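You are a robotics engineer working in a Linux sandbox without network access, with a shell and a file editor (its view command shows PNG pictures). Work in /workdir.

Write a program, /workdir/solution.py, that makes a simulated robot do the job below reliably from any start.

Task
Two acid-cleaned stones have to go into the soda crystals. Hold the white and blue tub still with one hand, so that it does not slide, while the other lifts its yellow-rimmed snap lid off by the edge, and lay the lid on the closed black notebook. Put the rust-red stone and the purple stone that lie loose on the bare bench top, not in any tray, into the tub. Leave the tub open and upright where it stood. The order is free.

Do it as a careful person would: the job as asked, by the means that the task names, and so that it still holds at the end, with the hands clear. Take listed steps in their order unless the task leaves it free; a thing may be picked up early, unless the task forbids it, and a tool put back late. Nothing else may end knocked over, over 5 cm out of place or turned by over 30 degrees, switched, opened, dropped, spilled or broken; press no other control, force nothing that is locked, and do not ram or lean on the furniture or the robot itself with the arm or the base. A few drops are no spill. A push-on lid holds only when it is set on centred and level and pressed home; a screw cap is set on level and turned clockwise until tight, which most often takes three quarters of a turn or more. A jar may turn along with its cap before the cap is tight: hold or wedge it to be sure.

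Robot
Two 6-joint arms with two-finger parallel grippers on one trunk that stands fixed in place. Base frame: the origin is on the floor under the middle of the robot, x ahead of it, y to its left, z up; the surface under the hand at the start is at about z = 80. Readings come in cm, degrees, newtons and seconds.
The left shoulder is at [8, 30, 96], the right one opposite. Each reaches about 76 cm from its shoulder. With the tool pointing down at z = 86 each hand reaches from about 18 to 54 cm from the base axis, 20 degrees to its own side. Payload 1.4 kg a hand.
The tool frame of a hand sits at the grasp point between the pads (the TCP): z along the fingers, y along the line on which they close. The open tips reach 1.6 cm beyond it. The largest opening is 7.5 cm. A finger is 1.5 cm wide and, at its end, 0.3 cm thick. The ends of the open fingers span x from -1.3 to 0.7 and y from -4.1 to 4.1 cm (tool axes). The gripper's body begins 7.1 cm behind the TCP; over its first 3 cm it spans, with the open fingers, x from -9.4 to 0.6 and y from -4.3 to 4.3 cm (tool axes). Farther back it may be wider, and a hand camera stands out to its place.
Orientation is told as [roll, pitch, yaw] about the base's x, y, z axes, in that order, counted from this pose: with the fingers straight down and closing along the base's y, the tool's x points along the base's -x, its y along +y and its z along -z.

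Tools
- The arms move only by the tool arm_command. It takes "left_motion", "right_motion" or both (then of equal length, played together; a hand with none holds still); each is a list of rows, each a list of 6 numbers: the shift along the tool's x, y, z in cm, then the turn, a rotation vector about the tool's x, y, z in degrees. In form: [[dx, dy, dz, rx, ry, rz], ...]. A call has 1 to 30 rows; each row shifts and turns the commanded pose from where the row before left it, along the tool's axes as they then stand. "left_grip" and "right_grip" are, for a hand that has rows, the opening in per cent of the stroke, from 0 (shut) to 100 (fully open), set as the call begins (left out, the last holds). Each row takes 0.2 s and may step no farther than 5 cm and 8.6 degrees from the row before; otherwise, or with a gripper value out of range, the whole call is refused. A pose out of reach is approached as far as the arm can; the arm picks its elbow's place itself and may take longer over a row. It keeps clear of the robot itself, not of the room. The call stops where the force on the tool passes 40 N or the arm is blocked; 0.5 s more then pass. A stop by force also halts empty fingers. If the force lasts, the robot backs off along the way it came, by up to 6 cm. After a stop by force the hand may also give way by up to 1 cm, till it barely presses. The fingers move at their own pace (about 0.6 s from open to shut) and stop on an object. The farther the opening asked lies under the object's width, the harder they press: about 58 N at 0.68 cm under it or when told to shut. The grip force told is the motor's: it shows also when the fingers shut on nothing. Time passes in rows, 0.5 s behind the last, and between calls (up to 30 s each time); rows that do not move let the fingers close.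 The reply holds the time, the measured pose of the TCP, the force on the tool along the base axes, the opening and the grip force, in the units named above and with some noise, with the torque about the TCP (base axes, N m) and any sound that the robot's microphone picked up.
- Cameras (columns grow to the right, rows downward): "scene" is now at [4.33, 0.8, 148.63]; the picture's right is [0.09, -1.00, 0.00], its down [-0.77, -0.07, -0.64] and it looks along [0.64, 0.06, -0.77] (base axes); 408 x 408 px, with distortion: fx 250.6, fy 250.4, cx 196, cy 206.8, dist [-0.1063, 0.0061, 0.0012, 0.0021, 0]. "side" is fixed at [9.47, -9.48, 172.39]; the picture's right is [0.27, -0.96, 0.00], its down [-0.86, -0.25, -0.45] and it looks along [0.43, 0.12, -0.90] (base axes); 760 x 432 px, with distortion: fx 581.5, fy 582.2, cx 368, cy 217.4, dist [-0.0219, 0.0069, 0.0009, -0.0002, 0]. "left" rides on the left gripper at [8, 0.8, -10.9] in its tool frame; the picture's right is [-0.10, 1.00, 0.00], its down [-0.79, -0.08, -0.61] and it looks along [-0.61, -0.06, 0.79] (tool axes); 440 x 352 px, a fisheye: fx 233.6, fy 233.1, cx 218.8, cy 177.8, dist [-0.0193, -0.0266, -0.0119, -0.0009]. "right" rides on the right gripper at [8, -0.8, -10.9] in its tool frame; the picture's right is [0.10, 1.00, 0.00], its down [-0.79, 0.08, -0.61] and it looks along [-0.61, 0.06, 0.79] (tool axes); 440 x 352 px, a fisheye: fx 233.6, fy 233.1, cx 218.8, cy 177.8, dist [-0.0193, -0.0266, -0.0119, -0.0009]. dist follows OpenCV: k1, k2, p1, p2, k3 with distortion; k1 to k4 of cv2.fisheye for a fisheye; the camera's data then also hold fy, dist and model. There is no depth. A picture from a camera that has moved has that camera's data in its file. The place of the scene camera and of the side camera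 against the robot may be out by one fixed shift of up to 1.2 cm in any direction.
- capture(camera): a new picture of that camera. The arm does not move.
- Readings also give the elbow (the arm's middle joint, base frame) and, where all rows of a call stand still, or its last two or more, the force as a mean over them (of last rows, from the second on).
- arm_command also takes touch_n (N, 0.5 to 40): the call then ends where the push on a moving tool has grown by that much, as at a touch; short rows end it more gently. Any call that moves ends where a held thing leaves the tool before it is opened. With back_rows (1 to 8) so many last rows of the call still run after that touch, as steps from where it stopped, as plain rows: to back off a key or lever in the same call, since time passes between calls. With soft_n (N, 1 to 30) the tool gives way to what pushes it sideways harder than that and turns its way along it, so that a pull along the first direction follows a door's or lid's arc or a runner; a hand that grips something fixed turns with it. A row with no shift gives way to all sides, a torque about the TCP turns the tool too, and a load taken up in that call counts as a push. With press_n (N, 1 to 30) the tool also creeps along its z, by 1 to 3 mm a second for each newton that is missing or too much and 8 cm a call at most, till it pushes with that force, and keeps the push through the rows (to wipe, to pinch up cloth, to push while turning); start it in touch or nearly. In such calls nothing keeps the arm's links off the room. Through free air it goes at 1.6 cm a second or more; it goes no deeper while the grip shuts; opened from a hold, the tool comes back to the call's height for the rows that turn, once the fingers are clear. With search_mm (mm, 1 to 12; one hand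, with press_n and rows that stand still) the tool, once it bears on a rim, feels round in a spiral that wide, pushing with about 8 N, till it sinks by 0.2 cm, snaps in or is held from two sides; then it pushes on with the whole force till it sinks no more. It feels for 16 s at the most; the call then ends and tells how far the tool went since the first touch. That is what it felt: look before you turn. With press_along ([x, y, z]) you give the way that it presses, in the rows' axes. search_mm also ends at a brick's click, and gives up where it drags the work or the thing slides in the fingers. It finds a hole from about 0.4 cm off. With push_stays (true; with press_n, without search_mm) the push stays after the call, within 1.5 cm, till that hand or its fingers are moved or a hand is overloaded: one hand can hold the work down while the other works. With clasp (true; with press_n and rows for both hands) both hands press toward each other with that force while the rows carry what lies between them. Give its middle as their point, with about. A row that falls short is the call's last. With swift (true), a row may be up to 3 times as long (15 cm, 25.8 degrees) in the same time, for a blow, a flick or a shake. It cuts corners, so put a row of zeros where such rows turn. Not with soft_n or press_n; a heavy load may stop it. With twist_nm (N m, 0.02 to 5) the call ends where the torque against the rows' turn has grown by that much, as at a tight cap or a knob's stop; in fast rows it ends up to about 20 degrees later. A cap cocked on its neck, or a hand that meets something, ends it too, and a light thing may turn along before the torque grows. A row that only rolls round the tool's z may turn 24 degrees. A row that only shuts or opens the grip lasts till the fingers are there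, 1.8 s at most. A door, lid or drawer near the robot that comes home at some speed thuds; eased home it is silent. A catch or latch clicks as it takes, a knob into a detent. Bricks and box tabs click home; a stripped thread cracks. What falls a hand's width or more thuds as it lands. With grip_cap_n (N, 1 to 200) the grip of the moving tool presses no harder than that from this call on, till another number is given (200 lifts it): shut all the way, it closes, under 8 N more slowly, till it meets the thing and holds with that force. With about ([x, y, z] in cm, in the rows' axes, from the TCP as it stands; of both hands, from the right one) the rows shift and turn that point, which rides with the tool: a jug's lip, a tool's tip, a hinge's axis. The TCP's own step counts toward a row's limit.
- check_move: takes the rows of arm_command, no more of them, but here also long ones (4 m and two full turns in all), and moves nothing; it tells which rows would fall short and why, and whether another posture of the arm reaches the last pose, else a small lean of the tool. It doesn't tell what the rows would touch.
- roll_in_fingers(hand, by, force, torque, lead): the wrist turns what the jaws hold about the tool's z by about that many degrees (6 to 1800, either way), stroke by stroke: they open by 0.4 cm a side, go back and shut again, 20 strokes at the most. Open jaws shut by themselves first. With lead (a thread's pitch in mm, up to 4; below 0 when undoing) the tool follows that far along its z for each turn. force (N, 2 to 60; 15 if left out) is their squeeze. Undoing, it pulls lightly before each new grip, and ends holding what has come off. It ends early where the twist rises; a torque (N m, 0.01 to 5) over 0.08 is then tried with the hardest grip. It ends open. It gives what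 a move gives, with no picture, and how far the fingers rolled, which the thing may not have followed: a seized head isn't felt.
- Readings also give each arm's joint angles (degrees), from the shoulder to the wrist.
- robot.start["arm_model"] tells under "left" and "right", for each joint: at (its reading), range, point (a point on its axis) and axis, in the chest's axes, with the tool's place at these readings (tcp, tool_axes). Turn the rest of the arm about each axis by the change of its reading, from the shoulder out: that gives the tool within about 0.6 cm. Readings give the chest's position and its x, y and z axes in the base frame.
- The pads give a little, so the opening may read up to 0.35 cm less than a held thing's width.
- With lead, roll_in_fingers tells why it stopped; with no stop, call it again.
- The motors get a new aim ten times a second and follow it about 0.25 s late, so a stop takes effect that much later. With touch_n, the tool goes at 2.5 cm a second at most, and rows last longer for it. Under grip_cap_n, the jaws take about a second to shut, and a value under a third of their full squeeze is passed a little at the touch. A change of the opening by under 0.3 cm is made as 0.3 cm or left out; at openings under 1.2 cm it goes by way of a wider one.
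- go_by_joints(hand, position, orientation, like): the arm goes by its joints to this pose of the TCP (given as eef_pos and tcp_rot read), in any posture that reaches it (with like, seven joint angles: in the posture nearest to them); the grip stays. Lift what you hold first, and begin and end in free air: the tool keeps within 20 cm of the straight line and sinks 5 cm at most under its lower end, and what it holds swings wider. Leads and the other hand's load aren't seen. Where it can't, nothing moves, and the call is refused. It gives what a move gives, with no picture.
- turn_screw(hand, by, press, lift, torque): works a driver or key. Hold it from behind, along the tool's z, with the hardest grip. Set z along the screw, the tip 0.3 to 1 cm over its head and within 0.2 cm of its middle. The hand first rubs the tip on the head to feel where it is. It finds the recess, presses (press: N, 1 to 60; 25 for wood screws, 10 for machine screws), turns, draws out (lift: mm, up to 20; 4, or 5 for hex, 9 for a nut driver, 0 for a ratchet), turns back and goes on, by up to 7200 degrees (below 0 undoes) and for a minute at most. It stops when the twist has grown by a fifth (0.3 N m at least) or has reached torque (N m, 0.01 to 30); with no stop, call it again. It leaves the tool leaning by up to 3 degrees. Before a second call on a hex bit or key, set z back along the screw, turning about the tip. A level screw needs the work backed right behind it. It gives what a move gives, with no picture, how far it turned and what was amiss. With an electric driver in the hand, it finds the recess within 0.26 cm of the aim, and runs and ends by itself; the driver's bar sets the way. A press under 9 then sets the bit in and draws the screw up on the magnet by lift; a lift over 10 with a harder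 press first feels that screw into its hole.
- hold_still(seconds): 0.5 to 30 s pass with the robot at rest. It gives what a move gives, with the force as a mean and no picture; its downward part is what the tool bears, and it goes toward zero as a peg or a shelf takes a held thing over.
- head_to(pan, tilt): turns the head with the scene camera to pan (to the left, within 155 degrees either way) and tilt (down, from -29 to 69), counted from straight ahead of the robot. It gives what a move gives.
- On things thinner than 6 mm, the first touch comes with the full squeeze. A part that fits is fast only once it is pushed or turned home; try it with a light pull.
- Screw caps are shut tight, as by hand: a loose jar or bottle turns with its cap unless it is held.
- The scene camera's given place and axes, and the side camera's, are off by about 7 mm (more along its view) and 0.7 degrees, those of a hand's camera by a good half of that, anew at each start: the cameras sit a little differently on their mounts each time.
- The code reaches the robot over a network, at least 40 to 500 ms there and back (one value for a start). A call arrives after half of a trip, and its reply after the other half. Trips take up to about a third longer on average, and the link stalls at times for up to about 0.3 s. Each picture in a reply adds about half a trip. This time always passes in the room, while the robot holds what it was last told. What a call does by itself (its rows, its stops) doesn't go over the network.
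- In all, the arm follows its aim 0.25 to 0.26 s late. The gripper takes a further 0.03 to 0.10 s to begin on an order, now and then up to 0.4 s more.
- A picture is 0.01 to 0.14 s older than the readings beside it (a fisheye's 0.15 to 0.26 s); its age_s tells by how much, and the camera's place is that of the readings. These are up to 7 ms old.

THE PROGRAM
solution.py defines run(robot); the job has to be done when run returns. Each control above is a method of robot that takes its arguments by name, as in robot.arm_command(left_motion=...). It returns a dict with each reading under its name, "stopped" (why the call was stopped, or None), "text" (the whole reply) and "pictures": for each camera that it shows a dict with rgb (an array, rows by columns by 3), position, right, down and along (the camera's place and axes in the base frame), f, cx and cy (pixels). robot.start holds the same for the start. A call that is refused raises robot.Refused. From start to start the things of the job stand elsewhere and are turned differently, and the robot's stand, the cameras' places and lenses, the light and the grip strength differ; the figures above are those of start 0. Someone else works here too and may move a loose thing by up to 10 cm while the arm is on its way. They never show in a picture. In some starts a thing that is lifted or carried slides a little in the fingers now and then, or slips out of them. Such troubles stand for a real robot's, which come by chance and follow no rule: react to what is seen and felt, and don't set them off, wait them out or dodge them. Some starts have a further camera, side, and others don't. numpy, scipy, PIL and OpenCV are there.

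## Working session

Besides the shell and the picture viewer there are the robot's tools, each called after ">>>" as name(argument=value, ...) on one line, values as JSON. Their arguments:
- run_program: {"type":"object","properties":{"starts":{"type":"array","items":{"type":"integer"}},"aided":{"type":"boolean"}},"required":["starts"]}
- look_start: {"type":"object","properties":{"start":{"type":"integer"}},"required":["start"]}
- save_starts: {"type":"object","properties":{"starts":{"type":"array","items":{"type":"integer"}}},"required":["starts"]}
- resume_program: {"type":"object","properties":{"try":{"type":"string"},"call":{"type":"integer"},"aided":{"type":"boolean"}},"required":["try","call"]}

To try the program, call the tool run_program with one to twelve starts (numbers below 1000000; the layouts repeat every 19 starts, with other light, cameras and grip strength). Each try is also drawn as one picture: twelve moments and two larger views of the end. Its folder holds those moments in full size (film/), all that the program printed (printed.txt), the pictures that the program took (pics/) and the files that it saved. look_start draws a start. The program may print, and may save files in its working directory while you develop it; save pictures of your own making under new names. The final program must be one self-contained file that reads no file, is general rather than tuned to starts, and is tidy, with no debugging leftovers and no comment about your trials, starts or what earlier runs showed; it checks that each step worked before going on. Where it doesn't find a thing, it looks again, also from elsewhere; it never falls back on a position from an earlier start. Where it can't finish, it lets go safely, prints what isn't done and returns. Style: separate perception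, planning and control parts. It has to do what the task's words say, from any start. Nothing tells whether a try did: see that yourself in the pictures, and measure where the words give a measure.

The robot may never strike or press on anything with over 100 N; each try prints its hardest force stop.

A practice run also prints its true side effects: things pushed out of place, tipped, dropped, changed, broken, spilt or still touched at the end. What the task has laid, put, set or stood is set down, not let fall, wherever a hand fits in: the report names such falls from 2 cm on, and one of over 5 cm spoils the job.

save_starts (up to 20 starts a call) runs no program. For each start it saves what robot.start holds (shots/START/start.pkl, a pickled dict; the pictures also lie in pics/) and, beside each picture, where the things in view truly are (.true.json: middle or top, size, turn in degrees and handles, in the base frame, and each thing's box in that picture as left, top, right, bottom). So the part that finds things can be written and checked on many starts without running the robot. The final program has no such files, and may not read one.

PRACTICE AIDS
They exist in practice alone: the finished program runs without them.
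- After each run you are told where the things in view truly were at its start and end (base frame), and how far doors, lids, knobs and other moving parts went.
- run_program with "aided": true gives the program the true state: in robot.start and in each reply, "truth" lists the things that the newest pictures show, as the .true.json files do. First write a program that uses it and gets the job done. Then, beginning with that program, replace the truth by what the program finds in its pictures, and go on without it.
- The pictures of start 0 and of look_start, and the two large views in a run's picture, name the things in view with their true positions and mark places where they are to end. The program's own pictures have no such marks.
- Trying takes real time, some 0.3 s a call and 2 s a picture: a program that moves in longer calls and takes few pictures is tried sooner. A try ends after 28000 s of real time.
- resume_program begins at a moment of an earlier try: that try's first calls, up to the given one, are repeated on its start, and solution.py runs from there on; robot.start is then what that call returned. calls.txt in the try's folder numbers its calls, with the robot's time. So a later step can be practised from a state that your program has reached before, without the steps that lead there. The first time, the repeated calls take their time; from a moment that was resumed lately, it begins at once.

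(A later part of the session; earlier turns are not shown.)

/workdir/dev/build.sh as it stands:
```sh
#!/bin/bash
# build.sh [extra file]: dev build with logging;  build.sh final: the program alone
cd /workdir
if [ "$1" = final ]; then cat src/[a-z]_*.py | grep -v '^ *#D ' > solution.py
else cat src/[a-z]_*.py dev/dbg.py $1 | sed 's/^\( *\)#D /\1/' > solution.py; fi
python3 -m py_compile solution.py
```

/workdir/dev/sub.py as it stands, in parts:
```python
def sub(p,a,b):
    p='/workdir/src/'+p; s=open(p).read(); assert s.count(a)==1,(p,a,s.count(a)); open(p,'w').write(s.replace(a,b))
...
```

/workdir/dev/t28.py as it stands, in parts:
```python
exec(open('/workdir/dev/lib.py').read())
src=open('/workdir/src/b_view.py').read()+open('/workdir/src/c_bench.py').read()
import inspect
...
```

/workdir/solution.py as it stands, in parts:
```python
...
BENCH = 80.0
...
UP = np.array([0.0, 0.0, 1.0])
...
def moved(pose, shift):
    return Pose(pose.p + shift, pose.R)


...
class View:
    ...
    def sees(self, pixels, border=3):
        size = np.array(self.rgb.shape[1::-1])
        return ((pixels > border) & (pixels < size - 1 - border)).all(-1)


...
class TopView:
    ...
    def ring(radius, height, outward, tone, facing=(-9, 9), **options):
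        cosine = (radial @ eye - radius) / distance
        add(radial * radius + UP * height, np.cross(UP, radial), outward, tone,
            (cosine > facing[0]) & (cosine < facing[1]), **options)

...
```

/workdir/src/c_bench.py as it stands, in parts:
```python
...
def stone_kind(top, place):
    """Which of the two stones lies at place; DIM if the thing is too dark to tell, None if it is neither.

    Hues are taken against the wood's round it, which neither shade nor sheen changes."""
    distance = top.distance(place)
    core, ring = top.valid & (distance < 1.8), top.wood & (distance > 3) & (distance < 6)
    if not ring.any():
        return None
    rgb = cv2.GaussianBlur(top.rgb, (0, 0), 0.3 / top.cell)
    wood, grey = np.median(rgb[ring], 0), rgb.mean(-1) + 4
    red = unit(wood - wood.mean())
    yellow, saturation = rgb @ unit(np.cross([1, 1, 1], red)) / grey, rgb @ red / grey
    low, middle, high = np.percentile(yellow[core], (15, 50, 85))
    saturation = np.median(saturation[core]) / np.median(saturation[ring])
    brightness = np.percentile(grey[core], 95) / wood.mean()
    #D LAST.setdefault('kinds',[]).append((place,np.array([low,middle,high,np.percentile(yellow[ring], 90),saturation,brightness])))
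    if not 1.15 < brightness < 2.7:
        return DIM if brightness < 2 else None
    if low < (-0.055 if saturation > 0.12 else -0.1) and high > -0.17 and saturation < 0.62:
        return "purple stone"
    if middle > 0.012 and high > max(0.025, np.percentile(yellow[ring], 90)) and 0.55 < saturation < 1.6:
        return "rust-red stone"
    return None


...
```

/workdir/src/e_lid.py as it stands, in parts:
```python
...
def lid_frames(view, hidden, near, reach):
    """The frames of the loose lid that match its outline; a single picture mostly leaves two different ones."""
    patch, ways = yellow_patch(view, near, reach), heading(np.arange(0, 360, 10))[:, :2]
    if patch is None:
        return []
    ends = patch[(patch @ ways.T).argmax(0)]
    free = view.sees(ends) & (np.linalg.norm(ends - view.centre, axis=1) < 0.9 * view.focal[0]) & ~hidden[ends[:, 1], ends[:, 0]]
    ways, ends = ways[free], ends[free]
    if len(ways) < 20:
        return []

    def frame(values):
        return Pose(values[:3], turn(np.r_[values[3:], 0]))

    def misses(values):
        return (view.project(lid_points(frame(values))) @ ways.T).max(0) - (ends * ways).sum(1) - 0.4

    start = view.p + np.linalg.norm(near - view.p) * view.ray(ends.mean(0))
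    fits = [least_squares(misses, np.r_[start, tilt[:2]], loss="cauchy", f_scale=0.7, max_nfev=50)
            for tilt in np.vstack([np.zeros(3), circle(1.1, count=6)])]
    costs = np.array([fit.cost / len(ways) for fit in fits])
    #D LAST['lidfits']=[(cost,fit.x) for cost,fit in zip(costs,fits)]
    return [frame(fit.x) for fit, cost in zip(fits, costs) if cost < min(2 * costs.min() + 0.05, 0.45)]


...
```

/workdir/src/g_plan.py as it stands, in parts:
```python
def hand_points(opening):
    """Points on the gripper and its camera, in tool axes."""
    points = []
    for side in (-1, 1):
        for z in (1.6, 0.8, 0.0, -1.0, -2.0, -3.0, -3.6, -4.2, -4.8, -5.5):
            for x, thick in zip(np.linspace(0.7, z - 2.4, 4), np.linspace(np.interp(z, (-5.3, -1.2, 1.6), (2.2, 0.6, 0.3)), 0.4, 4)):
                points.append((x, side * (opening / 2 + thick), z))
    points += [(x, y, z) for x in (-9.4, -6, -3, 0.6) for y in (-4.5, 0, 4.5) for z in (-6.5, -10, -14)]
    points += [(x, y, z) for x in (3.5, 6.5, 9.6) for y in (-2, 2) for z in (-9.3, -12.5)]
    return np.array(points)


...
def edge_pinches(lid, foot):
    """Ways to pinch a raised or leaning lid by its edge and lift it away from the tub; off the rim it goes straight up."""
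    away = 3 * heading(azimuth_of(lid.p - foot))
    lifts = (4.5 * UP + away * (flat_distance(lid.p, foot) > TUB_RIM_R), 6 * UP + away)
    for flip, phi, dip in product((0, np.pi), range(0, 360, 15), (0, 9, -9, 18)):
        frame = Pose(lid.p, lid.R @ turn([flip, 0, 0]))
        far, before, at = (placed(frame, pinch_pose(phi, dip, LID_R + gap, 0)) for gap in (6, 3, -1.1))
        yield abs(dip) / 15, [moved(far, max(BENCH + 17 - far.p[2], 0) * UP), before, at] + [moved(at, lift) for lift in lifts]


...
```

```bash
cd /workdir && python3 - <<'E'
exec(open('/workdir/dev/sub.py').read())
sub('c_bench.py',"    if not ring.any():","    if not (core.any() and ring.any()):")
sub('g_plan.py','''            for x, thick in zip(np.linspace(0.7, z - 2.4, 4), np.linspace(np.interp(z, (-5.3, -1.2, 1.6), (2.2, 0.6, 0.3)), 0.4, 4)):
''','''            thickest = np.interp(z, (-5.3, -1.2, 1.6), (2.2, 0.6, 0.3))
            for x, thick in zip(np.linspace(0.7, z - 2.4, 4), np.linspace(thickest, 0.4, 4)):
''')
sub('g_plan.py','''        yield abs(dip) / 15, [moved(far, max(BENCH + 17 - far.p[2], 0) * UP), before, at] + [moved(at, lift) for lift in lifts]
''','''        high = moved(far, max(BENCH + 17 - far.p[2], 0) * UP)
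        yield abs(dip) / 15, [high, before, at] + [moved(at, lift) for lift in lifts]
''')
sub('e_lid.py','''    free = view.sees(ends) & (np.linalg.norm(ends - view.centre, axis=1) < 0.9 * view.focal[0]) & ~hidden[ends[:, 1], ends[:, 0]]
''','''    in_field = view.sees(ends) & (np.linalg.norm(ends - view.centre, axis=1) < 0.9 * view.focal[0])
    free = in_field & ~hidden[ends[:, 1], ends[:, 0]]
''')
E
dev/build.sh final && awk 'length>130{print FILENAME":"FNR": "length}' solution.py; grep -nE "truth|pickle|open\(|#D|\bD\(" solution.py; md5sum solution.py; cp solution.py dev/final_a.py; tail -12 solution.py
```

```text
solution.py:673: 131
c44455ce38a057cc264aae16dbdf2e67  solution.py
            place, R = plan_handover(arm.kinematics, self.other(arm).kinematics, stone.place, obstacles, self.scene.front)
            self.put_down(arm, place + self.pick(arm, stone, grasp, obstacles), R)


def run(robot):
    job = Job(robot)
    try:
        job.work()
    except Stuck as stuck:
        print(f"Giving up, as {stuck}.")
    job.leave()
    print("Not done: " + "; ".join(job.undone()) + "." if job.undone() else "Done.")
```

>>> run_program(starts=[224,225,226,227,228,229,230,231,232,233,234,235])

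```text
start 224: the program ran to its end; ended at 352 s after 214 calls; force stops 0; side effects: none; picture: runs/058_start224/film.png
truly, at the start (base frame, cm): soda crystals tub middle [55.7, 6.6, 85.4], turned -178.0 degrees; field-found jasper middle [58.2, -5.6, 81.4], turned 172.0 degrees; field-found fluorite middle [62.9, -13.7, 81.4], turned -168.0 degrees; notebook middle [52.0, 30.0, 80.6], turned -90.0 degrees; lid middle [55.7, 6.6, 90.6], turned -178.0 degrees; red agate geode middle [71.5, 30.5, 81.9], turned -90.0 degrees; dark blue dyed geode half middle [71.1, 39.9, 81.7], turned -90.0 degrees; green stilbite note middle [71.2, 23.4, 80.8], its own corners [[69.0, 26.4, 80.8], [68.9, 20.6, 80.8], [74.1, 21.7, 80.8], [73.8, 25.5, 80.8]], 100% lying open; peach stilbite on basalt middle [71.8, 23.2, 82.0], turned -90.0 degrees; microfibre cloth middle [53.1, -60.1, 80.3], its own corners [[36.5, -43.1, 80.3], [36.3, -75.5, 80.4], [68.6, -76.3, 80.3], [68.8, -44.0, 80.5]], 100% lying open; narrow geode half middle [72.6, 33.2, 81.7], turned -90.0 degrees; pink geodes note middle [72.5, 40.3, 80.8], its own corners [[69.6, 42.6, 80.8], [70.4, 37.7, 80.8], [74.7, 37.7, 80.8], [75.5, 42.6, 80.8]], 100% lying open; nail brush middle [71.0, -46.0, 81.7], turned -80.0 degrees; steel pin magnet middle [74.0, -24.0, 81.3], turned -90.0 degrees; green bismuth note middle [72.4, 17.0, 80.8], its own corners [[70.1, 19.3, 80.9], [69.6, 15.1, 80.8], [74.8, 14.3, 80.8], [74.6, 19.8, 80.8]], 100% lying open; teal dyed geode half middle [73.7, 42.2, 81.7], turned -90.0 degrees
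truly, at the end (base frame, cm): soda crystals tub middle [55.5, 6.1, 85.4], turned -177.0 degrees; field-found jasper middle [57.5, 5.7, 82.7], turned 133.0 degrees; field-found fluorite middle [55.6, 3.1, 83.3], turned -134.0 degrees; lid middle [52.0, 29.5, 81.8], turned -152.0 degrees; notebook middle [51.9, 30.1, 80.6], turned -90.0 degrees; nail brush middle [71.0, -46.0, 81.7], turned -80.0 degrees; dark blue dyed geode half middle [71.1, 39.9, 81.7], turned -90.0 degrees; microfibre cloth middle [53.1, -60.1, 80.3], its own corners [[36.5, -43.1, 80.3], [36.3, -75.5, 80.4], [68.6, -76.3, 80.3], [68.8, -44.0, 80.5]], 100% lying open; red agate geode middle [71.5, 30.5, 81.9], turned -90.0 degrees; narrow geode half middle [72.6, 33.2, 81.7], turned -90.0 degrees; round desert rose middle [70.5, 51.0, 82.7], turned -90.0 degrees; pink geodes note middle [72.5, 40.3, 80.8], its own corners [[69.6, 42.6, 80.8], [70.4, 37.7, 80.8], [74.7, 37.7, 80.8], [75.5, 42.6, 80.8]], 100% lying open; teal dyed geode half middle [73.7, 42.2, 81.7], turned -90.0 degrees; peach stilbite on basalt middle [71.8, 23.2, 82.0], turned -90.0 degrees; steel pin magnet middle [74.0, -24.0, 81.3], turned -90.0 degrees; green stilbite note middle [71.2, 23.4, 80.8], its own corners [[69.0, 26.4, 80.8], [68.9, 20.6, 80.8], [74.1, 21.7, 80.8], [73.8, 25.5, 80.8]], 100% lying open
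Done.

start 225: the program ran to its end; ended at 263 s after 166 calls; force stops 0; side effects: none; picture: runs/058_start225/film.png
truly, at the start (base frame, cm): soda crystals tub middle [43.9, 0.2, 85.4], turned 39.0 degrees; field-found jasper middle [48.9, -12.2, 81.4], turned -157.0 degrees; field-found fluorite middle [62.3, -3.4, 81.4], turned 168.0 degrees; notebook middle [47.0, 30.0, 80.6], turned -90.0 degrees; red agate geode middle [66.5, 30.5, 81.9], turned -90.0 degrees; green stilbite note middle [66.2, 23.4, 80.8], its own corners [[64.0, 26.4, 80.8], [63.9, 20.6, 80.8], [69.1, 21.7, 80.8], [68.8, 25.5, 80.8]], 100% lying open; dark blue dyed geode half middle [66.1, 39.9, 81.7], turned -90.0 degrees; peach stilbite on basalt middle [66.8, 23.2, 82.0], turned -90.0 degrees; narrow geode half middle [67.6, 33.2, 81.7], turned -90.0 degrees; lid middle [43.9, 0.2, 90.6], turned 39.0 degrees; pink geodes note middle [67.5, 40.3, 80.8], its own corners [[64.6, 42.6, 80.8], [65.4, 37.7, 80.8], [69.7, 37.7, 80.8], [70.5, 42.6, 80.8]], 100% lying open; small bismuth bar middle [65.3, 14.9, 81.2], turned -90.0 degrees; steel pin magnet middle [69.0, -24.0, 81.3], turned -90.0 degrees; green bismuth note middle [67.4, 17.0, 80.8], its own corners [[65.1, 19.3, 80.9], [64.6, 15.1, 80.8], [69.8, 14.3, 80.8], [69.6, 19.8, 80.8]], 100% lying open; nail brush middle [66.0, -46.0, 81.7], turned -80.0 degrees; teal dyed geode half middle [68.7, 42.2, 81.7], turned -90.0 degrees
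truly, at the end (base frame, cm): soda crystals tub middle [44.5, -0.3, 85.4], turned 37.0 degrees; field-found jasper middle [45.5, 0.7, 82.6], turned -147.0 degrees; field-found fluorite middle [47.4, 0.4, 84.5], turned -171.0 degrees; lid middle [47.4, 29.4, 81.8], turned 50.0 degrees; notebook middle [46.9, 30.1, 80.6], turned -90.0 degrees; nail brush middle [66.0, -46.0, 81.7], turned -80.0 degrees; dark blue dyed geode half middle [66.1, 39.9, 81.7], turned -90.0 degrees; red agate geode middle [66.5, 30.5, 81.9], turned -90.0 degrees; narrow geode half middle [67.6, 33.2, 81.7], turned -90.0 degrees; steel pin magnet middle [69.0, -24.0, 81.3], turned -90.0 degrees; teal dyed geode half middle [68.7, 42.2, 81.7], turned -90.0 degrees; pink geodes note middle [67.5, 40.3, 80.8], its own corners [[64.6, 42.6, 80.8], [65.4, 37.7, 80.8], [69.7, 37.7, 80.8], [70.5, 42.6, 80.8]], 100% lying open; round desert rose middle [65.5, 51.0, 82.7], turned -90.0 degrees; microfibre cloth middle [48.1, -60.1, 80.3], its own corners [[31.5, -43.1, 80.3], [31.3, -75.5, 80.4], [63.6, -76.3, 80.3], [63.8, -44.0, 80.5]], 100% lying open; small grey geode half middle [70.4, 36.9, 81.6], turned -90.0 degrees; peach stilbite on basalt middle [66.8, 23.2, 82.0], turned -90.0 degrees
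Done.

start 226: the program ran to its end; ended at 262 s after 185 calls; force stops 0; side effects: none; picture: runs/058_start226/film.png
truly, at the start (base frame, cm): soda crystals tub middle [42.3, 13.0, 85.4], turned 176.0 degrees; field-found jasper middle [46.5, -10.2, 81.4], turned -144.0 degrees; field-found fluorite middle [64.1, -12.4, 81.4], turned 164.0 degrees; notebook middle [52.0, 35.0, 80.6], turned -90.0 degrees; lid middle [42.3, 13.0, 90.6], turned 176.0 degrees; microfibre cloth middle [53.1, -55.1, 80.3], its own corners [[36.5, -38.1, 80.3], [36.3, -70.5, 80.4], [68.6, -71.3, 80.3], [68.8, -39.0, 80.5]], 100% lying open; green stilbite note middle [71.2, 28.4, 80.8], its own corners [[69.0, 31.4, 80.8], [68.9, 25.6, 80.8], [74.1, 26.7, 80.8], [73.8, 30.5, 80.8]], 100% lying open; peach stilbite on basalt middle [71.8, 28.2, 82.0], turned -90.0 degrees; red agate geode middle [71.5, 35.5, 81.9], turned -90.0 degrees; small bismuth bar middle [70.3, 19.9, 81.2], turned -90.0 degrees; nail brush middle [71.0, -41.0, 81.7], turned -80.0 degrees; green bismuth note middle [72.4, 22.0, 80.8], its own corners [[70.1, 24.3, 80.9], [69.6, 20.1, 80.8], [74.8, 19.3, 80.8], [74.6, 24.8, 80.8]], 100% lying open; narrow geode half middle [72.6, 38.2, 81.7], turned -90.0 degrees; bismuth crystal middle [72.2, 20.6, 81.6], turned -90.0 degrees; dark blue dyed geode half middle [71.1, 44.9, 81.7], turned -90.0 degrees; big amethyst cluster middle [71.2, 12.7, 82.9], turned -90.0 degrees
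truly, at the end (base frame, cm): soda crystals tub middle [42.8, 12.1, 85.4], turned 171.0 degrees; field-found jasper middle [44.3, 10.9, 82.9], turned -132.0 degrees; field-found fluorite middle [42.2, 15.0, 82.6], turned -168.0 degrees; lid middle [52.3, 34.6, 81.8], turned -166.0 degrees; notebook middle [52.0, 35.0, 80.6], turned -90.0 degrees; red agate geode middle [71.5, 35.5, 81.9], turned -90.0 degrees; microfibre cloth middle [53.1, -55.1, 80.3], its own corners [[36.5, -38.1, 80.3], [36.3, -70.5, 80.4], [68.6, -71.3, 80.3], [68.8, -39.0, 80.5]], 100% lying open; dark blue dyed geode half middle [71.1, 44.9, 81.7], turned -90.0 degrees; narrow geode half middle [72.6, 38.2, 81.7], turned -90.0 degrees; peach stilbite on basalt middle [71.8, 28.2, 82.0], turned -90.0 degrees; green stilbite note middle [71.2, 28.4, 80.8], its own corners [[69.0, 31.4, 80.8], [68.9, 25.6, 80.8], [74.1, 26.7, 80.8], [73.8, 30.5, 80.8]], 100% lying open; nail brush middle [71.0, -41.0, 81.7], turned -80.0 degrees; pink geodes note middle [72.5, 45.3, 80.8], its own corners [[69.6, 47.6, 80.8], [70.4, 42.7, 80.8], [74.7, 42.7, 80.8], [75.5, 47.6, 80.8]], 100% lying open; teal dyed geode half middle [73.7, 47.2, 81.7], turned -90.0 degrees; small grey geode half middle [75.4, 41.9, 81.6], turned -90.0 degrees; small bismuth bar middle [70.3, 19.9, 81.2], turned -90.0 degrees
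Done.

start 227: the program ran to its end; ended at 236 s after 173 calls; force stops 0; side effects: none; picture: runs/058_start227/film.png
truly, at the start (base frame, cm): soda crystals tub middle [56.3, 14.1, 85.4], turned 68.0 degrees; field-found jasper middle [54.2, 0.4, 81.4], turned 60.0 degrees; field-found fluorite middle [62.7, -3.9, 81.4], turned -20.0 degrees; notebook middle [52.0, 40.0, 80.6], turned -90.0 degrees; lid middle [56.3, 14.1, 90.6], turned 68.0 degrees; microfibre cloth middle [53.1, -50.1, 80.3], its own corners [[36.5, -33.1, 80.3], [36.3, -65.5, 80.4], [68.6, -66.3, 80.3], [68.8, -34.0, 80.5]], 100% lying open; green stilbite note middle [71.2, 33.4, 80.8], its own corners [[69.0, 36.4, 80.8], [68.9, 30.6, 80.8], [74.1, 31.7, 80.8], [73.8, 35.5, 80.8]], 100% lying open; nail brush middle [71.0, -36.0, 81.7], turned -80.0 degrees; peach stilbite on basalt middle [71.8, 33.2, 82.0], turned -90.0 degrees; green bismuth note middle [72.4, 27.0, 80.8], its own corners [[70.1, 29.3, 80.9], [69.6, 25.1, 80.8], [74.8, 24.3, 80.8], [74.6, 29.8, 80.8]], 100% lying open; bismuth crystal middle [72.2, 25.6, 81.6], turned -90.0 degrees; red agate geode middle [71.5, 40.5, 81.9], turned -90.0 degrees; big amethyst cluster middle [71.2, 17.7, 82.9], turned -90.0 degrees; narrow geode half middle [72.6, 43.2, 81.7], turned -90.0 degrees; alabaster slab middle [75.9, 27.0, 81.4], turned -90.0 degrees; long dark amethyst middle [75.5, 20.9, 82.4], turned -90.0 degrees
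truly, at the end (base frame, cm): soda crystals tub middle [56.4, 13.7, 85.4], turned 67.0 degrees; field-found jasper middle [57.2, 13.7, 82.8], turned 57.0 degrees; field-found fluorite middle [58.9, 11.6, 83.5], turned -17.0 degrees; lid middle [51.6, 39.3, 81.8], turned 97.0 degrees; notebook middle [52.0, 40.0, 80.6], turned -90.0 degrees; microfibre cloth middle [53.1, -50.1, 80.3], its own corners [[36.5, -33.1, 80.3], [36.3, -65.5, 80.4], [68.6, -66.3, 80.3], [68.8, -34.0, 80.5]], 100% lying open; nail brush middle [71.0, -36.0, 81.7], turned -80.0 degrees; red agate geode middle [71.5, 40.5, 81.9], turned -90.0 degrees; peach stilbite on basalt middle [71.8, 33.2, 82.0], turned -90.0 degrees; green stilbite note middle [71.2, 33.4, 80.8], its own corners [[69.0, 36.4, 80.8], [68.9, 30.6, 80.8], [74.1, 31.7, 80.8], [73.8, 35.5, 80.8]], 100% lying open; narrow geode half middle [72.6, 43.2, 81.7], turned -90.0 degrees; dark blue dyed geode half middle [71.1, 49.9, 81.7], turned -90.0 degrees; bismuth crystal middle [72.2, 25.6, 81.6], turned -90.0 degrees; green bismuth note middle [72.4, 27.0, 80.8], its own corners [[70.1, 29.3, 80.9], [69.6, 25.1, 80.8], [74.8, 24.3, 80.8], [74.6, 29.8, 80.8]], 100% lying open; big amethyst cluster middle [71.2, 17.7, 82.9], turned -90.0 degrees
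Done.

start 228: the program ran to its end; ended at 263 s after 174 calls; force stops 0; side effects: none; picture: runs/058_start228/film.png
truly, at the start (base frame, cm): soda crystals tub middle [44.2, 16.5, 85.4], turned 25.0 degrees; field-found jasper middle [51.2, 4.4, 81.4], turned -169.0 degrees; field-found fluorite middle [54.9, -4.7, 81.4], turned 132.0 degrees; lid middle [44.2, 16.5, 90.6], turned 25.0 degrees; notebook middle [47.0, 40.0, 80.6], turned -90.0 degrees; microfibre cloth middle [48.1, -50.1, 80.3], its own corners [[31.5, -33.1, 80.3], [31.3, -65.5, 80.4], [63.6, -66.3, 80.3], [63.8, -34.0, 80.5]], 100% lying open; nail brush middle [66.0, -36.0, 81.7], turned -80.0 degrees; green stilbite note middle [66.2, 33.4, 80.8], its own corners [[64.0, 36.4, 80.8], [63.9, 30.6, 80.8], [69.1, 31.7, 80.8], [68.8, 35.5, 80.8]], 100% lying open; peach stilbite on basalt middle [66.8, 33.2, 82.0], turned -90.0 degrees; green bismuth note middle [67.4, 27.0, 80.8], its own corners [[65.1, 29.3, 80.9], [64.6, 25.1, 80.8], [69.8, 24.3, 80.8], [69.6, 29.8, 80.8]], 100% lying open; bismuth crystal middle [67.2, 25.6, 81.6], turned -90.0 degrees; red agate geode middle [66.5, 40.5, 81.9], turned -90.0 degrees; big amethyst cluster middle [66.2, 17.7, 82.9], turned -90.0 degrees; narrow geode half middle [67.6, 43.2, 81.7], turned -90.0 degrees; alabaster slab middle [70.9, 27.0, 81.4], turned -90.0 degrees; long dark amethyst middle [70.5, 20.9, 82.4], turned -90.0 degrees
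truly, at the end (base frame, cm): soda crystals tub middle [44.7, 16.0, 85.4], turned 28.0 degrees; field-found jasper middle [45.2, 15.3, 82.8], turned 142.0 degrees; field-found fluorite middle [44.8, 18.4, 83.2], turned 154.0 degrees; lid middle [46.5, 39.4, 81.8], turned 46.0 degrees; notebook middle [46.9, 40.1, 80.6], turned -90.0 degrees; microfibre cloth middle [48.1, -50.1, 80.3], its own corners [[31.5, -33.1, 80.3], [31.3, -65.5, 80.4], [63.6, -66.3, 80.3], [63.8, -34.0, 80.5]], 100% lying open; nail brush middle [66.0, -36.0, 81.7], turned -80.0 degrees; peach stilbite on basalt middle [66.8, 33.2, 82.0], turned -90.0 degrees; red agate geode middle [66.5, 40.5, 81.9], turned -90.0 degrees; green stilbite note middle [66.2, 33.4, 80.8], its own corners [[64.0, 36.4, 80.8], [63.9, 30.6, 80.8], [69.1, 31.7, 80.8], [68.8, 35.5, 80.8]], 100% lying open; narrow geode half middle [67.6, 43.2, 81.7], turned -90.0 degrees; dark blue dyed geode half middle [66.1, 49.9, 81.7], turned -90.0 degrees; bismuth crystal middle [67.2, 25.6, 81.6], turned -90.0 degrees; green bismuth note middle [67.4, 27.0, 80.8], its own corners [[65.1, 29.3, 80.9], [64.6, 25.1, 80.8], [69.8, 24.3, 80.8], [69.6, 29.8, 80.8]], 100% lying open; wide pink geode half middle [72.2, 43.1, 82.2], turned -90.0 degrees; big amethyst cluster middle [66.2, 17.7, 82.9], turned -90.0 degrees
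Done.

start 229: the program ran to its end; ended at 323 s after 221 calls; force stops 0; side effects: none; picture: runs/058_start229/film.png
truly, at the start (base frame, cm): soda crystals tub middle [63.1, 11.7, 85.4], turned 165.0 degrees; field-found jasper middle [53.4, -0.3, 81.4], turned -44.0 degrees; field-found fluorite middle [66.5, -15.5, 81.4], turned -166.0 degrees; notebook middle [57.0, 40.0, 80.6], turned -90.0 degrees; microfibre cloth middle [58.1, -50.1, 80.3], its own corners [[41.5, -33.1, 80.3], [41.3, -65.5, 80.4], [73.6, -66.3, 80.3], [73.8, -34.0, 80.5]], 100% lying open; lid middle [63.1, 11.7, 90.6], turned 165.0 degrees; small bismuth bar middle [75.3, 24.9, 81.2], turned -90.0 degrees; nail brush middle [76.0, -36.0, 81.7], turned -80.0 degrees; green stilbite note middle [76.2, 33.4, 80.8], its own corners [[74.0, 36.4, 80.8], [73.9, 30.6, 80.8], [79.1, 31.7, 80.8], [78.8, 35.5, 80.8]], 100% lying open; peach stilbite on basalt middle [76.8, 33.2, 82.0], turned -90.0 degrees; green bismuth note middle [77.4, 27.0, 80.8], its own corners [[75.1, 29.3, 80.9], [74.6, 25.1, 80.8], [79.8, 24.3, 80.8], [79.6, 29.8, 80.8]], 100% lying open; bismuth crystal middle [77.2, 25.6, 81.6], turned -90.0 degrees; red agate geode middle [76.5, 40.5, 81.9], turned -90.0 degrees; big amethyst cluster middle [76.2, 17.7, 82.9], turned -90.0 degrees; narrow geode half middle [77.6, 43.2, 81.7], turned -90.0 degrees; alabaster slab middle [80.9, 27.0, 81.4], turned -90.0 degrees
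truly, at the end (base frame, cm): soda crystals tub middle [63.4, 11.2, 85.4], turned 164.0 degrees; field-found jasper middle [64.8, 10.5, 82.4], turned -33.0 degrees; field-found fluorite middle [66.8, 10.6, 84.7], turned -130.0 degrees; lid middle [58.0, 39.9, 81.8], turned -107.0 degrees; notebook middle [56.9, 40.0, 80.6], turned -90.0 degrees; microfibre cloth middle [58.1, -50.1, 80.3], its own corners [[41.5, -33.1, 80.3], [41.3, -65.5, 80.4], [73.6, -66.3, 80.3], [73.8, -34.0, 80.5]], 100% lying open; red agate geode middle [76.5, 40.5, 81.9], turned -90.0 degrees; peach stilbite on basalt middle [76.8, 33.2, 82.0], turned -90.0 degrees; nail brush middle [76.0, -36.0, 81.7], turned -80.0 degrees; green stilbite note middle [76.2, 33.4, 80.8], its own corners [[74.0, 36.4, 80.8], [73.9, 30.6, 80.8], [79.1, 31.7, 80.8], [78.8, 35.5, 80.8]], 100% lying open; small bismuth bar middle [75.3, 24.9, 81.2], turned -90.0 degrees; narrow geode half middle [77.6, 43.2, 81.7], turned -90.0 degrees; dark blue dyed geode half middle [76.1, 49.9, 81.7], turned -90.0 degrees
Done.

start 230: the program ran to its end; ended at 236 s after 179 calls; force stops 0; side effects: none; picture: runs/058_start230/film.png
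truly, at the start (base frame, cm): soda crystals tub middle [42.9, -0.4, 85.4], turned 160.0 degrees; field-found jasper middle [56.8, -21.0, 81.4], turned -24.0 degrees; field-found fluorite middle [57.6, 2.6, 81.4], turned 76.0 degrees; notebook middle [47.0, 30.0, 80.6], turned -90.0 degrees; red agate geode middle [66.5, 30.5, 81.9], turned -90.0 degrees; green stilbite note middle [66.2, 23.4, 80.8], its own corners [[64.0, 26.4, 80.8], [63.9, 20.6, 80.8], [69.1, 21.7, 80.8], [68.8, 25.5, 80.8]], 100% lying open; dark blue dyed geode half middle [66.1, 39.9, 81.7], turned -90.0 degrees; narrow geode half middle [67.6, 33.2, 81.7], turned -90.0 degrees; peach stilbite on basalt middle [66.8, 23.2, 82.0], turned -90.0 degrees; lid middle [42.9, -0.4, 90.6], turned 160.0 degrees; pink geodes note middle [67.5, 40.3, 80.8], its own corners [[64.6, 42.6, 80.8], [65.4, 37.7, 80.8], [69.7, 37.7, 80.8], [70.5, 42.6, 80.8]], 100% lying open; small bismuth bar middle [65.3, 14.9, 81.2], turned -90.0 degrees; steel pin magnet middle [69.0, -24.0, 81.3], turned -90.0 degrees; nail brush middle [66.0, -46.0, 81.7], turned -80.0 degrees; green bismuth note middle [67.4, 17.0, 80.8], its own corners [[65.1, 19.3, 80.9], [64.6, 15.1, 80.8], [69.8, 14.3, 80.8], [69.6, 19.8, 80.8]], 100% lying open; teal dyed geode half middle [68.7, 42.2, 81.7], turned -90.0 degrees
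truly, at the end (base frame, cm): soda crystals tub middle [43.2, -0.5, 85.4], turned 162.0 degrees; field-found jasper middle [43.1, 0.0, 82.8], turned 7.0 degrees; field-found fluorite middle [42.6, -2.9, 83.3], turned 75.0 degrees; lid middle [46.7, 29.2, 81.8], turned -177.0 degrees; notebook middle [47.0, 30.0, 80.6], turned -90.0 degrees; dark blue dyed geode half middle [66.1, 39.9, 81.7], turned -90.0 degrees; red agate geode middle [66.5, 30.5, 81.9], turned -90.0 degrees; narrow geode half middle [67.6, 33.2, 81.7], turned -90.0 degrees; nail brush middle [66.0, -46.0, 81.7], turned -80.0 degrees; teal dyed geode half middle [68.7, 42.2, 81.7], turned -90.0 degrees; pink geodes note middle [67.5, 40.3, 80.8], its own corners [[64.6, 42.6, 80.8], [65.4, 37.7, 80.8], [69.7, 37.7, 80.8], [70.5, 42.6, 80.8]], 100% lying open; small grey geode half middle [70.4, 36.9, 81.6], turned -90.0 degrees; peach stilbite on basalt middle [66.8, 23.2, 82.0], turned -90.0 degrees; wide pink geode half middle [72.2, 33.1, 82.2], turned -90.0 degrees; gypsum fan middle [68.3, 49.5, 82.3], turned -90.0 degrees; green stilbite note middle [66.2, 23.4, 80.8], its own corners [[64.0, 26.4, 80.8], [63.9, 20.6, 80.8], [69.1, 21.7, 80.8], [68.8, 25.5, 80.8]], 100% lying open
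Done.

start 231: the program ran to its end; ended at 240 s after 175 calls; force stops 0; side effects: none; picture: runs/058_start231/film.png
truly, at the start (base frame, cm): soda crystals tub middle [43.7, 14.2, 85.4], turned 67.0 degrees; field-found jasper middle [49.1, -1.0, 81.4], turned 33.0 degrees; field-found fluorite middle [67.0, -2.7, 81.4], turned 14.0 degrees; notebook middle [52.0, 35.0, 80.6], turned -90.0 degrees; lid middle [43.7, 14.2, 90.6], turned 67.0 degrees; microfibre cloth middle [53.1, -55.1, 80.3], its own corners [[36.5, -38.1, 80.3], [36.3, -70.5, 80.4], [68.6, -71.3, 80.3], [68.8, -39.0, 80.5]], 100% lying open; green stilbite note middle [71.2, 28.4, 80.8], its own corners [[69.0, 31.4, 80.8], [68.9, 25.6, 80.8], [74.1, 26.7, 80.8], [73.8, 30.5, 80.8]], 100% lying open; peach stilbite on basalt middle [71.8, 28.2, 82.0], turned -90.0 degrees; red agate geode middle [71.5, 35.5, 81.9], turned -90.0 degrees; nail brush middle [71.0, -41.0, 81.7], turned -80.0 degrees; green bismuth note middle [72.4, 22.0, 80.8], its own corners [[70.1, 24.3, 80.9], [69.6, 20.1, 80.8], [74.8, 19.3, 80.8], [74.6, 24.8, 80.8]], 100% lying open; bismuth crystal middle [72.2, 20.6, 81.6], turned -90.0 degrees; narrow geode half middle [72.6, 38.2, 81.7], turned -90.0 degrees; dark blue dyed geode half middle [71.1, 44.9, 81.7], turned -90.0 degrees; big amethyst cluster middle [71.2, 12.7, 82.9], turned -90.0 degrees; steel pin magnet middle [74.0, -19.0, 81.3], turned -90.0 degrees
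truly, at the end (base frame, cm): soda crystals tub middle [43.7, 14.0, 85.4], turned 66.0 degrees; field-found jasper middle [44.6, 14.0, 82.9], turned 38.0 degrees; field-found fluorite middle [41.4, 16.3, 82.6], turned 53.0 degrees; lid middle [52.0, 34.5, 81.8], turned 85.0 degrees; notebook middle [52.0, 35.0, 80.6], turned -90.0 degrees; microfibre cloth middle [53.1, -55.1, 80.3], its own corners [[36.5, -38.1, 80.3], [36.3, -70.5, 80.4], [68.6, -71.3, 80.3], [68.8, -39.0, 80.5]], 100% lying open; red agate geode middle [71.5, 35.5, 81.9], turned -90.0 degrees; nail brush middle [71.0, -41.0, 81.7], turned -80.0 degrees; dark blue dyed geode half middle [71.1, 44.9, 81.7], turned -90.0 degrees; narrow geode half middle [72.6, 38.2, 81.7], turned -90.0 degrees; peach stilbite on basalt middle [71.8, 28.2, 82.0], turned -90.0 degrees; green stilbite note middle [71.2, 28.4, 80.8], its own corners [[69.0, 31.4, 80.8], [68.9, 25.6, 80.8], [74.1, 26.7, 80.8], [73.8, 30.5, 80.8]], 100% lying open; pink geodes note middle [72.5, 45.3, 80.8], its own corners [[69.6, 47.6, 80.8], [70.4, 42.7, 80.8], [74.7, 42.7, 80.8], [75.5, 47.6, 80.8]], 100% lying open; teal dyed geode half middle [73.7, 47.2, 81.7], turned -90.0 degrees; small grey geode half middle [75.4, 41.9, 81.6], turned -90.0 degrees; wide pink geode half middle [77.2, 38.1, 82.2], turned -90.0 degrees
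Done.

start 232: the program ran to its end; ended at 302 s after 206 calls; force stops 0; side effects: none; picture: runs/058_start232/film.png
truly, at the start (base frame, cm): soda crystals tub middle [53.0, 16.8, 85.4], turned -8.0 degrees; field-found jasper middle [43.3, -9.4, 81.4], turned 131.0 degrees; field-found fluorite middle [64.4, -7.5, 81.4], turned -88.0 degrees; notebook middle [47.0, 35.0, 80.6], turned -90.0 degrees; lid middle [53.0, 16.8, 90.6], turned -8.0 degrees; microfibre cloth middle [48.1, -55.1, 80.3], its own corners [[31.5, -38.1, 80.3], [31.3, -70.5, 80.4], [63.6, -71.3, 80.3], [63.8, -39.0, 80.5]], 100% lying open; green stilbite note middle [66.2, 28.4, 80.8], its own corners [[64.0, 31.4, 80.8], [63.9, 25.6, 80.8], [69.1, 26.7, 80.8], [68.8, 30.5, 80.8]], 100% lying open; peach stilbite on basalt middle [66.8, 28.2, 82.0], turned -90.0 degrees; red agate geode middle [66.5, 35.5, 81.9], turned -90.0 degrees; small bismuth bar middle [65.3, 19.9, 81.2], turned -90.0 degrees; nail brush middle [66.0, -41.0, 81.7], turned -80.0 degrees; green bismuth note middle [67.4, 22.0, 80.8], its own corners [[65.1, 24.3, 80.9], [64.6, 20.1, 80.8], [69.8, 19.3, 80.8], [69.6, 24.8, 80.8]], 100% lying open; narrow geode half middle [67.6, 38.2, 81.7], turned -90.0 degrees; bismuth crystal middle [67.2, 20.6, 81.6], turned -90.0 degrees; dark blue dyed geode half middle [66.1, 44.9, 81.7], turned -90.0 degrees; steel pin magnet middle [69.0, -19.0, 81.3], turned -90.0 degrees
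truly, at the end (base frame, cm): soda crystals tub middle [53.2, 16.6, 85.4], turned -11.0 degrees; field-found jasper middle [53.1, 16.3, 82.8], turned 156.0 degrees; field-found fluorite middle [56.2, 17.3, 83.1], turned -34.0 degrees; lid middle [46.6, 34.8, 81.8], turned 21.0 degrees; notebook middle [46.9, 35.1, 80.6], turned -90.0 degrees; nail brush middle [66.0, -41.0, 81.7], turned -80.0 degrees; microfibre cloth middle [48.1, -55.1, 80.3], its own corners [[31.5, -38.1, 80.3], [31.3, -70.5, 80.4], [63.6, -71.3, 80.3], [63.8, -39.0, 80.5]], 100% lying open; red agate geode middle [66.5, 35.5, 81.9], turned -90.0 degrees; narrow geode half middle [67.6, 38.2, 81.7], turned -90.0 degrees; dark blue dyed geode half middle [66.1, 44.9, 81.7], turned -90.0 degrees; peach stilbite on basalt middle [66.8, 28.2, 82.0], turned -90.0 degrees; green stilbite note middle [66.2, 28.4, 80.8], its own corners [[64.0, 31.4, 80.8], [63.9, 25.6, 80.8], [69.1, 26.7, 80.8], [68.8, 30.5, 80.8]], 100% lying open; pink geodes note middle [67.5, 45.3, 80.8], its own corners [[64.6, 47.6, 80.8], [65.4, 42.7, 80.8], [69.7, 42.7, 80.8], [70.5, 47.6, 80.8]], 100% lying open; teal dyed geode half middle [68.7, 47.2, 81.7], turned -90.0 degrees; small grey geode half middle [70.4, 41.9, 81.6], turned -90.0 degrees; wide pink geode half middle [72.2, 38.1, 82.2], turned -90.0 degrees
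Done.

start 233: the program ran to its end; ended at 249 s after 175 calls; force stops 0; side effects: none; picture: runs/058_start233/film.png
truly, at the start (base frame, cm): soda crystals tub middle [50.1, 11.1, 85.4], turned 61.0 degrees; field-found jasper middle [56.7, -3.5, 81.4], turned 47.0 degrees; field-found fluorite middle [64.0, -15.4, 81.4], turned 74.0 degrees; notebook middle [52.0, 35.0, 80.6], turned -90.0 degrees; lid middle [50.1, 11.1, 90.6], turned 61.0 degrees; microfibre cloth middle [53.1, -55.1, 80.3], its own corners [[36.5, -38.1, 80.3], [36.3, -70.5, 80.4], [68.6, -71.3, 80.3], [68.8, -39.0, 80.5]], 100% lying open; green stilbite note middle [71.2, 28.4, 80.8], its own corners [[69.0, 31.4, 80.8], [68.9, 25.6, 80.8], [74.1, 26.7, 80.8], [73.8, 30.5, 80.8]], 100% lying open; peach stilbite on basalt middle [71.8, 28.2, 82.0], turned -90.0 degrees; red agate geode middle [71.5, 35.5, 81.9], turned -90.0 degrees; nail brush middle [71.0, -41.0, 81.7], turned -80.0 degrees; green bismuth note middle [72.4, 22.0, 80.8], its own corners [[70.1, 24.3, 80.9], [69.6, 20.1, 80.8], [74.8, 19.3, 80.8], [74.6, 24.8, 80.8]], 100% lying open; narrow geode half middle [72.6, 38.2, 81.7], turned -90.0 degrees; bismuth crystal middle [72.2, 20.6, 81.6], turned -90.0 degrees; dark blue dyed geode half middle [71.1, 44.9, 81.7], turned -90.0 degrees; big amethyst cluster middle [71.2, 12.7, 82.9], turned -90.0 degrees; steel pin magnet middle [74.0, -19.0, 81.3], turned -90.0 degrees
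truly, at the end (base frame, cm): soda crystals tub middle [50.6, 10.4, 85.4], turned 58.0 degrees; field-found jasper middle [52.0, 9.2, 83.0], turned 22.0 degrees; field-found fluorite middle [51.4, 13.5, 82.6], turned -111.0 degrees; lid middle [51.9, 33.9, 81.8], turned 78.0 degrees; notebook middle [52.0, 35.0, 80.6], turned -90.0 degrees; microfibre cloth middle [53.1, -55.1, 80.3], its own corners [[36.5, -38.1, 80.3], [36.3, -70.5, 80.4], [68.6, -71.3, 80.3], [68.8, -39.0, 80.5]], 100% lying open; nail brush middle [71.0, -41.0, 81.7], turned -80.0 degrees; red agate geode middle [71.5, 35.5, 81.9], turned -90.0 degrees; dark blue dyed geode half middle [71.1, 44.9, 81.7], turned -90.0 degrees; narrow geode half middle [72.6, 38.2, 81.7], turned -90.0 degrees; peach stilbite on basalt middle [71.8, 28.2, 82.0], turned -90.0 degrees; green stilbite note middle [71.2, 28.4, 80.8], its own corners [[69.0, 31.4, 80.8], [68.9, 25.6, 80.8], [74.1, 26.7, 80.8], [73.8, 30.5, 80.8]], 100% lying open; pink geodes note middle [72.5, 45.3, 80.8], its own corners [[69.6, 47.6, 80.8], [70.4, 42.7, 80.8], [74.7, 42.7, 80.8], [75.5, 47.6, 80.8]], 100% lying open; teal dyed geode half middle [73.7, 47.2, 81.7], turned -90.0 degrees; small grey geode half middle [75.4, 41.9, 81.6], turned -90.0 degrees; wide pink geode half middle [77.2, 38.1, 82.2], turned -90.0 degrees
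Done.

start 234: the program ran to its end; ended at 534 s after 304 calls; force stops 0; side effects: none; picture: runs/058_start234/film.png
truly, at the start (base frame, cm): soda crystals tub middle [64.0, 15.7, 85.4], turned 73.0 degrees; field-found jasper middle [58.4, 1.6, 81.4], turned 88.0 degrees; field-found fluorite middle [68.9, -12.8, 81.4], turned 9.0 degrees; notebook middle [57.0, 35.0, 80.6], turned -90.0 degrees; lid middle [64.0, 15.7, 90.6], turned 73.0 degrees; microfibre cloth middle [58.1, -55.1, 80.3], its own corners [[41.5, -38.1, 80.3], [41.3, -70.5, 80.4], [73.6, -71.3, 80.3], [73.8, -39.0, 80.5]], 100% lying open; green stilbite note middle [76.2, 28.4, 80.8], its own corners [[74.0, 31.4, 80.8], [73.9, 25.6, 80.8], [79.1, 26.7, 80.8], [78.8, 30.5, 80.8]], 100% lying open; small bismuth bar middle [75.3, 19.9, 81.2], turned -90.0 degrees; peach stilbite on basalt middle [76.8, 28.2, 82.0], turned -90.0 degrees; red agate geode middle [76.5, 35.5, 81.9], turned -90.0 degrees; nail brush middle [76.0, -41.0, 81.7], turned -80.0 degrees; green bismuth note middle [77.4, 22.0, 80.8], its own corners [[75.1, 24.3, 80.9], [74.6, 20.1, 80.8], [79.8, 19.3, 80.8], [79.6, 24.8, 80.8]], 100% lying open; narrow geode half middle [77.6, 38.2, 81.7], turned -90.0 degrees; bismuth crystal middle [77.2, 20.6, 81.6], turned -90.0 degrees; dark blue dyed geode half middle [76.1, 44.9, 81.7], turned -90.0 degrees; big amethyst cluster middle [76.2, 12.7, 82.9], turned -90.0 degrees
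truly, at the end (base frame, cm): soda crystals tub middle [64.7, 15.4, 85.4], turned 75.0 degrees; field-found jasper middle [66.6, 14.7, 82.5], turned -135.0 degrees; field-found fluorite middle [67.2, 13.7, 85.0], turned 59.0 degrees; lid middle [57.0, 34.4, 81.8], turned 107.0 degrees; notebook middle [56.9, 35.0, 80.6], turned -90.0 degrees; microfibre cloth middle [58.1, -55.1, 80.3], its own corners [[41.5, -38.1, 80.3], [41.3, -70.5, 80.4], [73.6, -71.3, 80.3], [73.8, -39.0, 80.5]], 100% lying open; red agate geode middle [76.5, 35.5, 81.9], turned -90.0 degrees; dark blue dyed geode half middle [76.1, 44.9, 81.7], turned -90.0 degrees; narrow geode half middle [77.6, 38.2, 81.7], turned -90.0 degrees; peach stilbite on basalt middle [76.8, 28.2, 82.0], turned -90.0 degrees; green stilbite note middle [76.2, 28.4, 80.8], its own corners [[74.0, 31.4, 80.8], [73.9, 25.6, 80.8], [79.1, 26.7, 80.8], [78.8, 30.5, 80.8]], 100% lying open; pink geodes note middle [77.5, 45.3, 80.8], its own corners [[74.6, 47.6, 80.8], [75.4, 42.7, 80.8], [79.7, 42.7, 80.8], [80.5, 47.6, 80.8]], 100% lying open; small bismuth bar middle [75.3, 19.9, 81.2], turned -90.0 degrees; teal dyed geode half middle [78.7, 47.2, 81.7], turned -90.0 degrees; nail brush middle [76.0, -41.0, 81.7], turned -80.0 degrees; small grey geode half middle [80.4, 41.9, 81.6], turned -90.0 degrees
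Looking again, as the left hand has lost the rust-red stone.
Looking again, as the left hand has lost the rust-red stone.
Done.

start 235: the program ran to its end; ended at 240 s after 179 calls; force stops 0; side effects: none; picture: runs/058_start235/film.png
truly, at the start (base frame, cm): soda crystals tub middle [39.9, 8.7, 85.4], turned 110.0 degrees; field-found jasper middle [39.1, -8.9, 81.4], turned -33.0 degrees; field-found fluorite middle [46.1, -4.0, 81.4], turned -136.0 degrees; notebook middle [47.0, 40.0, 80.6], turned -90.0 degrees; lid middle [39.9, 8.7, 90.6], turned 110.0 degrees; microfibre cloth middle [48.1, -50.1, 80.3], its own corners [[31.5, -33.1, 80.3], [31.3, -65.5, 80.4], [63.6, -66.3, 80.3], [63.8, -34.0, 80.5]], 100% lying open; small bismuth bar middle [65.3, 24.9, 81.2], turned -90.0 degrees; nail brush middle [66.0, -36.0, 81.7], turned -80.0 degrees; peach stilbite on basalt middle [66.8, 33.2, 82.0], turned -90.0 degrees; green bismuth note middle [67.4, 27.0, 80.8], its own corners [[65.1, 29.3, 80.9], [64.6, 25.1, 80.8], [69.8, 24.3, 80.8], [69.6, 29.8, 80.8]], 100% lying open; bismuth crystal middle [67.2, 25.6, 81.6], turned -90.0 degrees; big amethyst cluster middle [66.2, 17.7, 82.9], turned -90.0 degrees; alabaster slab middle [70.9, 27.0, 81.4], turned -90.0 degrees; long dark amethyst middle [70.5, 20.9, 82.4], turned -90.0 degrees; blue agate slice middle [71.4, 36.5, 81.1], turned -90.0 degrees; green magnesite note middle [72.3, 28.1, 80.8], its own corners [[69.3, 30.3, 80.9], [70.0, 25.6, 80.8], [74.0, 24.8, 80.8], [74.9, 30.7, 80.8]], 100% lying open
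truly, at the end (base frame, cm): soda crystals tub middle [40.3, 8.3, 85.4], turned 108.0 degrees; field-found jasper middle [41.3, 9.7, 82.8], turned -16.0 degrees; field-found fluorite middle [39.1, 7.2, 83.2], turned -110.0 degrees; lid middle [47.0, 39.4, 81.8], turned 131.0 degrees; notebook middle [47.0, 40.0, 80.6], turned -90.0 degrees; microfibre cloth middle [48.1, -50.1, 80.3], its own corners [[31.5, -33.1, 80.3], [31.3, -65.5, 80.4], [63.6, -66.3, 80.3], [63.8, -34.0, 80.5]], 100% lying open; nail brush middle [66.0, -36.0, 81.7], turned -80.0 degrees; small bismuth bar middle [65.3, 24.9, 81.2], turned -90.0 degrees; bismuth crystal middle [67.2, 25.6, 81.6], turned -90.0 degrees; green bismuth note middle [67.4, 27.0, 80.8], its own corners [[65.1, 29.3, 80.9], [64.6, 25.1, 80.8], [69.8, 24.3, 80.8], [69.6, 29.8, 80.8]], 100% lying open; wide pink geode half middle [72.2, 43.1, 82.2], turned -90.0 degrees; blue agate slice middle [71.4, 36.5, 81.1], turned -90.0 degrees; big amethyst cluster middle [66.2, 17.7, 82.9], turned -90.0 degrees; alabaster slab middle [70.9, 27.0, 81.4], turned -90.0 degrees; teal dyed geode half middle [68.7, 52.2, 81.7], turned -90.0 degrees; long dark amethyst middle [70.5, 20.9, 82.4], turned -90.0 degrees
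Done.
```

```bash
cd /workdir && python3 - <<'E'
from PIL import Image
W=Image.new('RGB',(375*4,250*3))
for i,s in enumerate(range(224,236)):
    im=Image.open(f'/workdir/runs/058_start{s}/film.png').crop((120,600,520,1000)).crop((0,60,400,327)).resize((375,250))
    W.paste(im,(i%4*375,i//4*250))
W.save('/workdir/v/a.png')
E
ls runs/058_start234/pics | grep png | tr '\n' ' '
```

```text
000_left.png 000_right.png 000_scene.png 000_side.png 007_left.png 015_right.png 017_scene.png 023_left.png 025_right.png 029_right.png 032_right.png 036_right.png 040_left.png 043_left.png 047_left.png 051_left.png 054_left.png 058_left.png 061_left.png 066_left.png 070_left.png 083_left.png 087_left.png 090_left.png 094_left.png 100_right.png 106_left.png 110_left.png 125_scene.png 127_scene.png 131_left.png 135_left.png 152_scene.png 156_left.png 160_left.png 177_scene.png 180_right.png 185_right.png 220_scene.png 223_left.png 227_left.png 245_left.png 248_left.png 251_left.png 254_left.png 261_left.png 264_scene.png 267_right.png 271_right.png 304_scene.png 307_left.png 311_left.png 328_left.png 331_left.png 334_left.png 337_left.png 344_left.png 347_scene.png 
```

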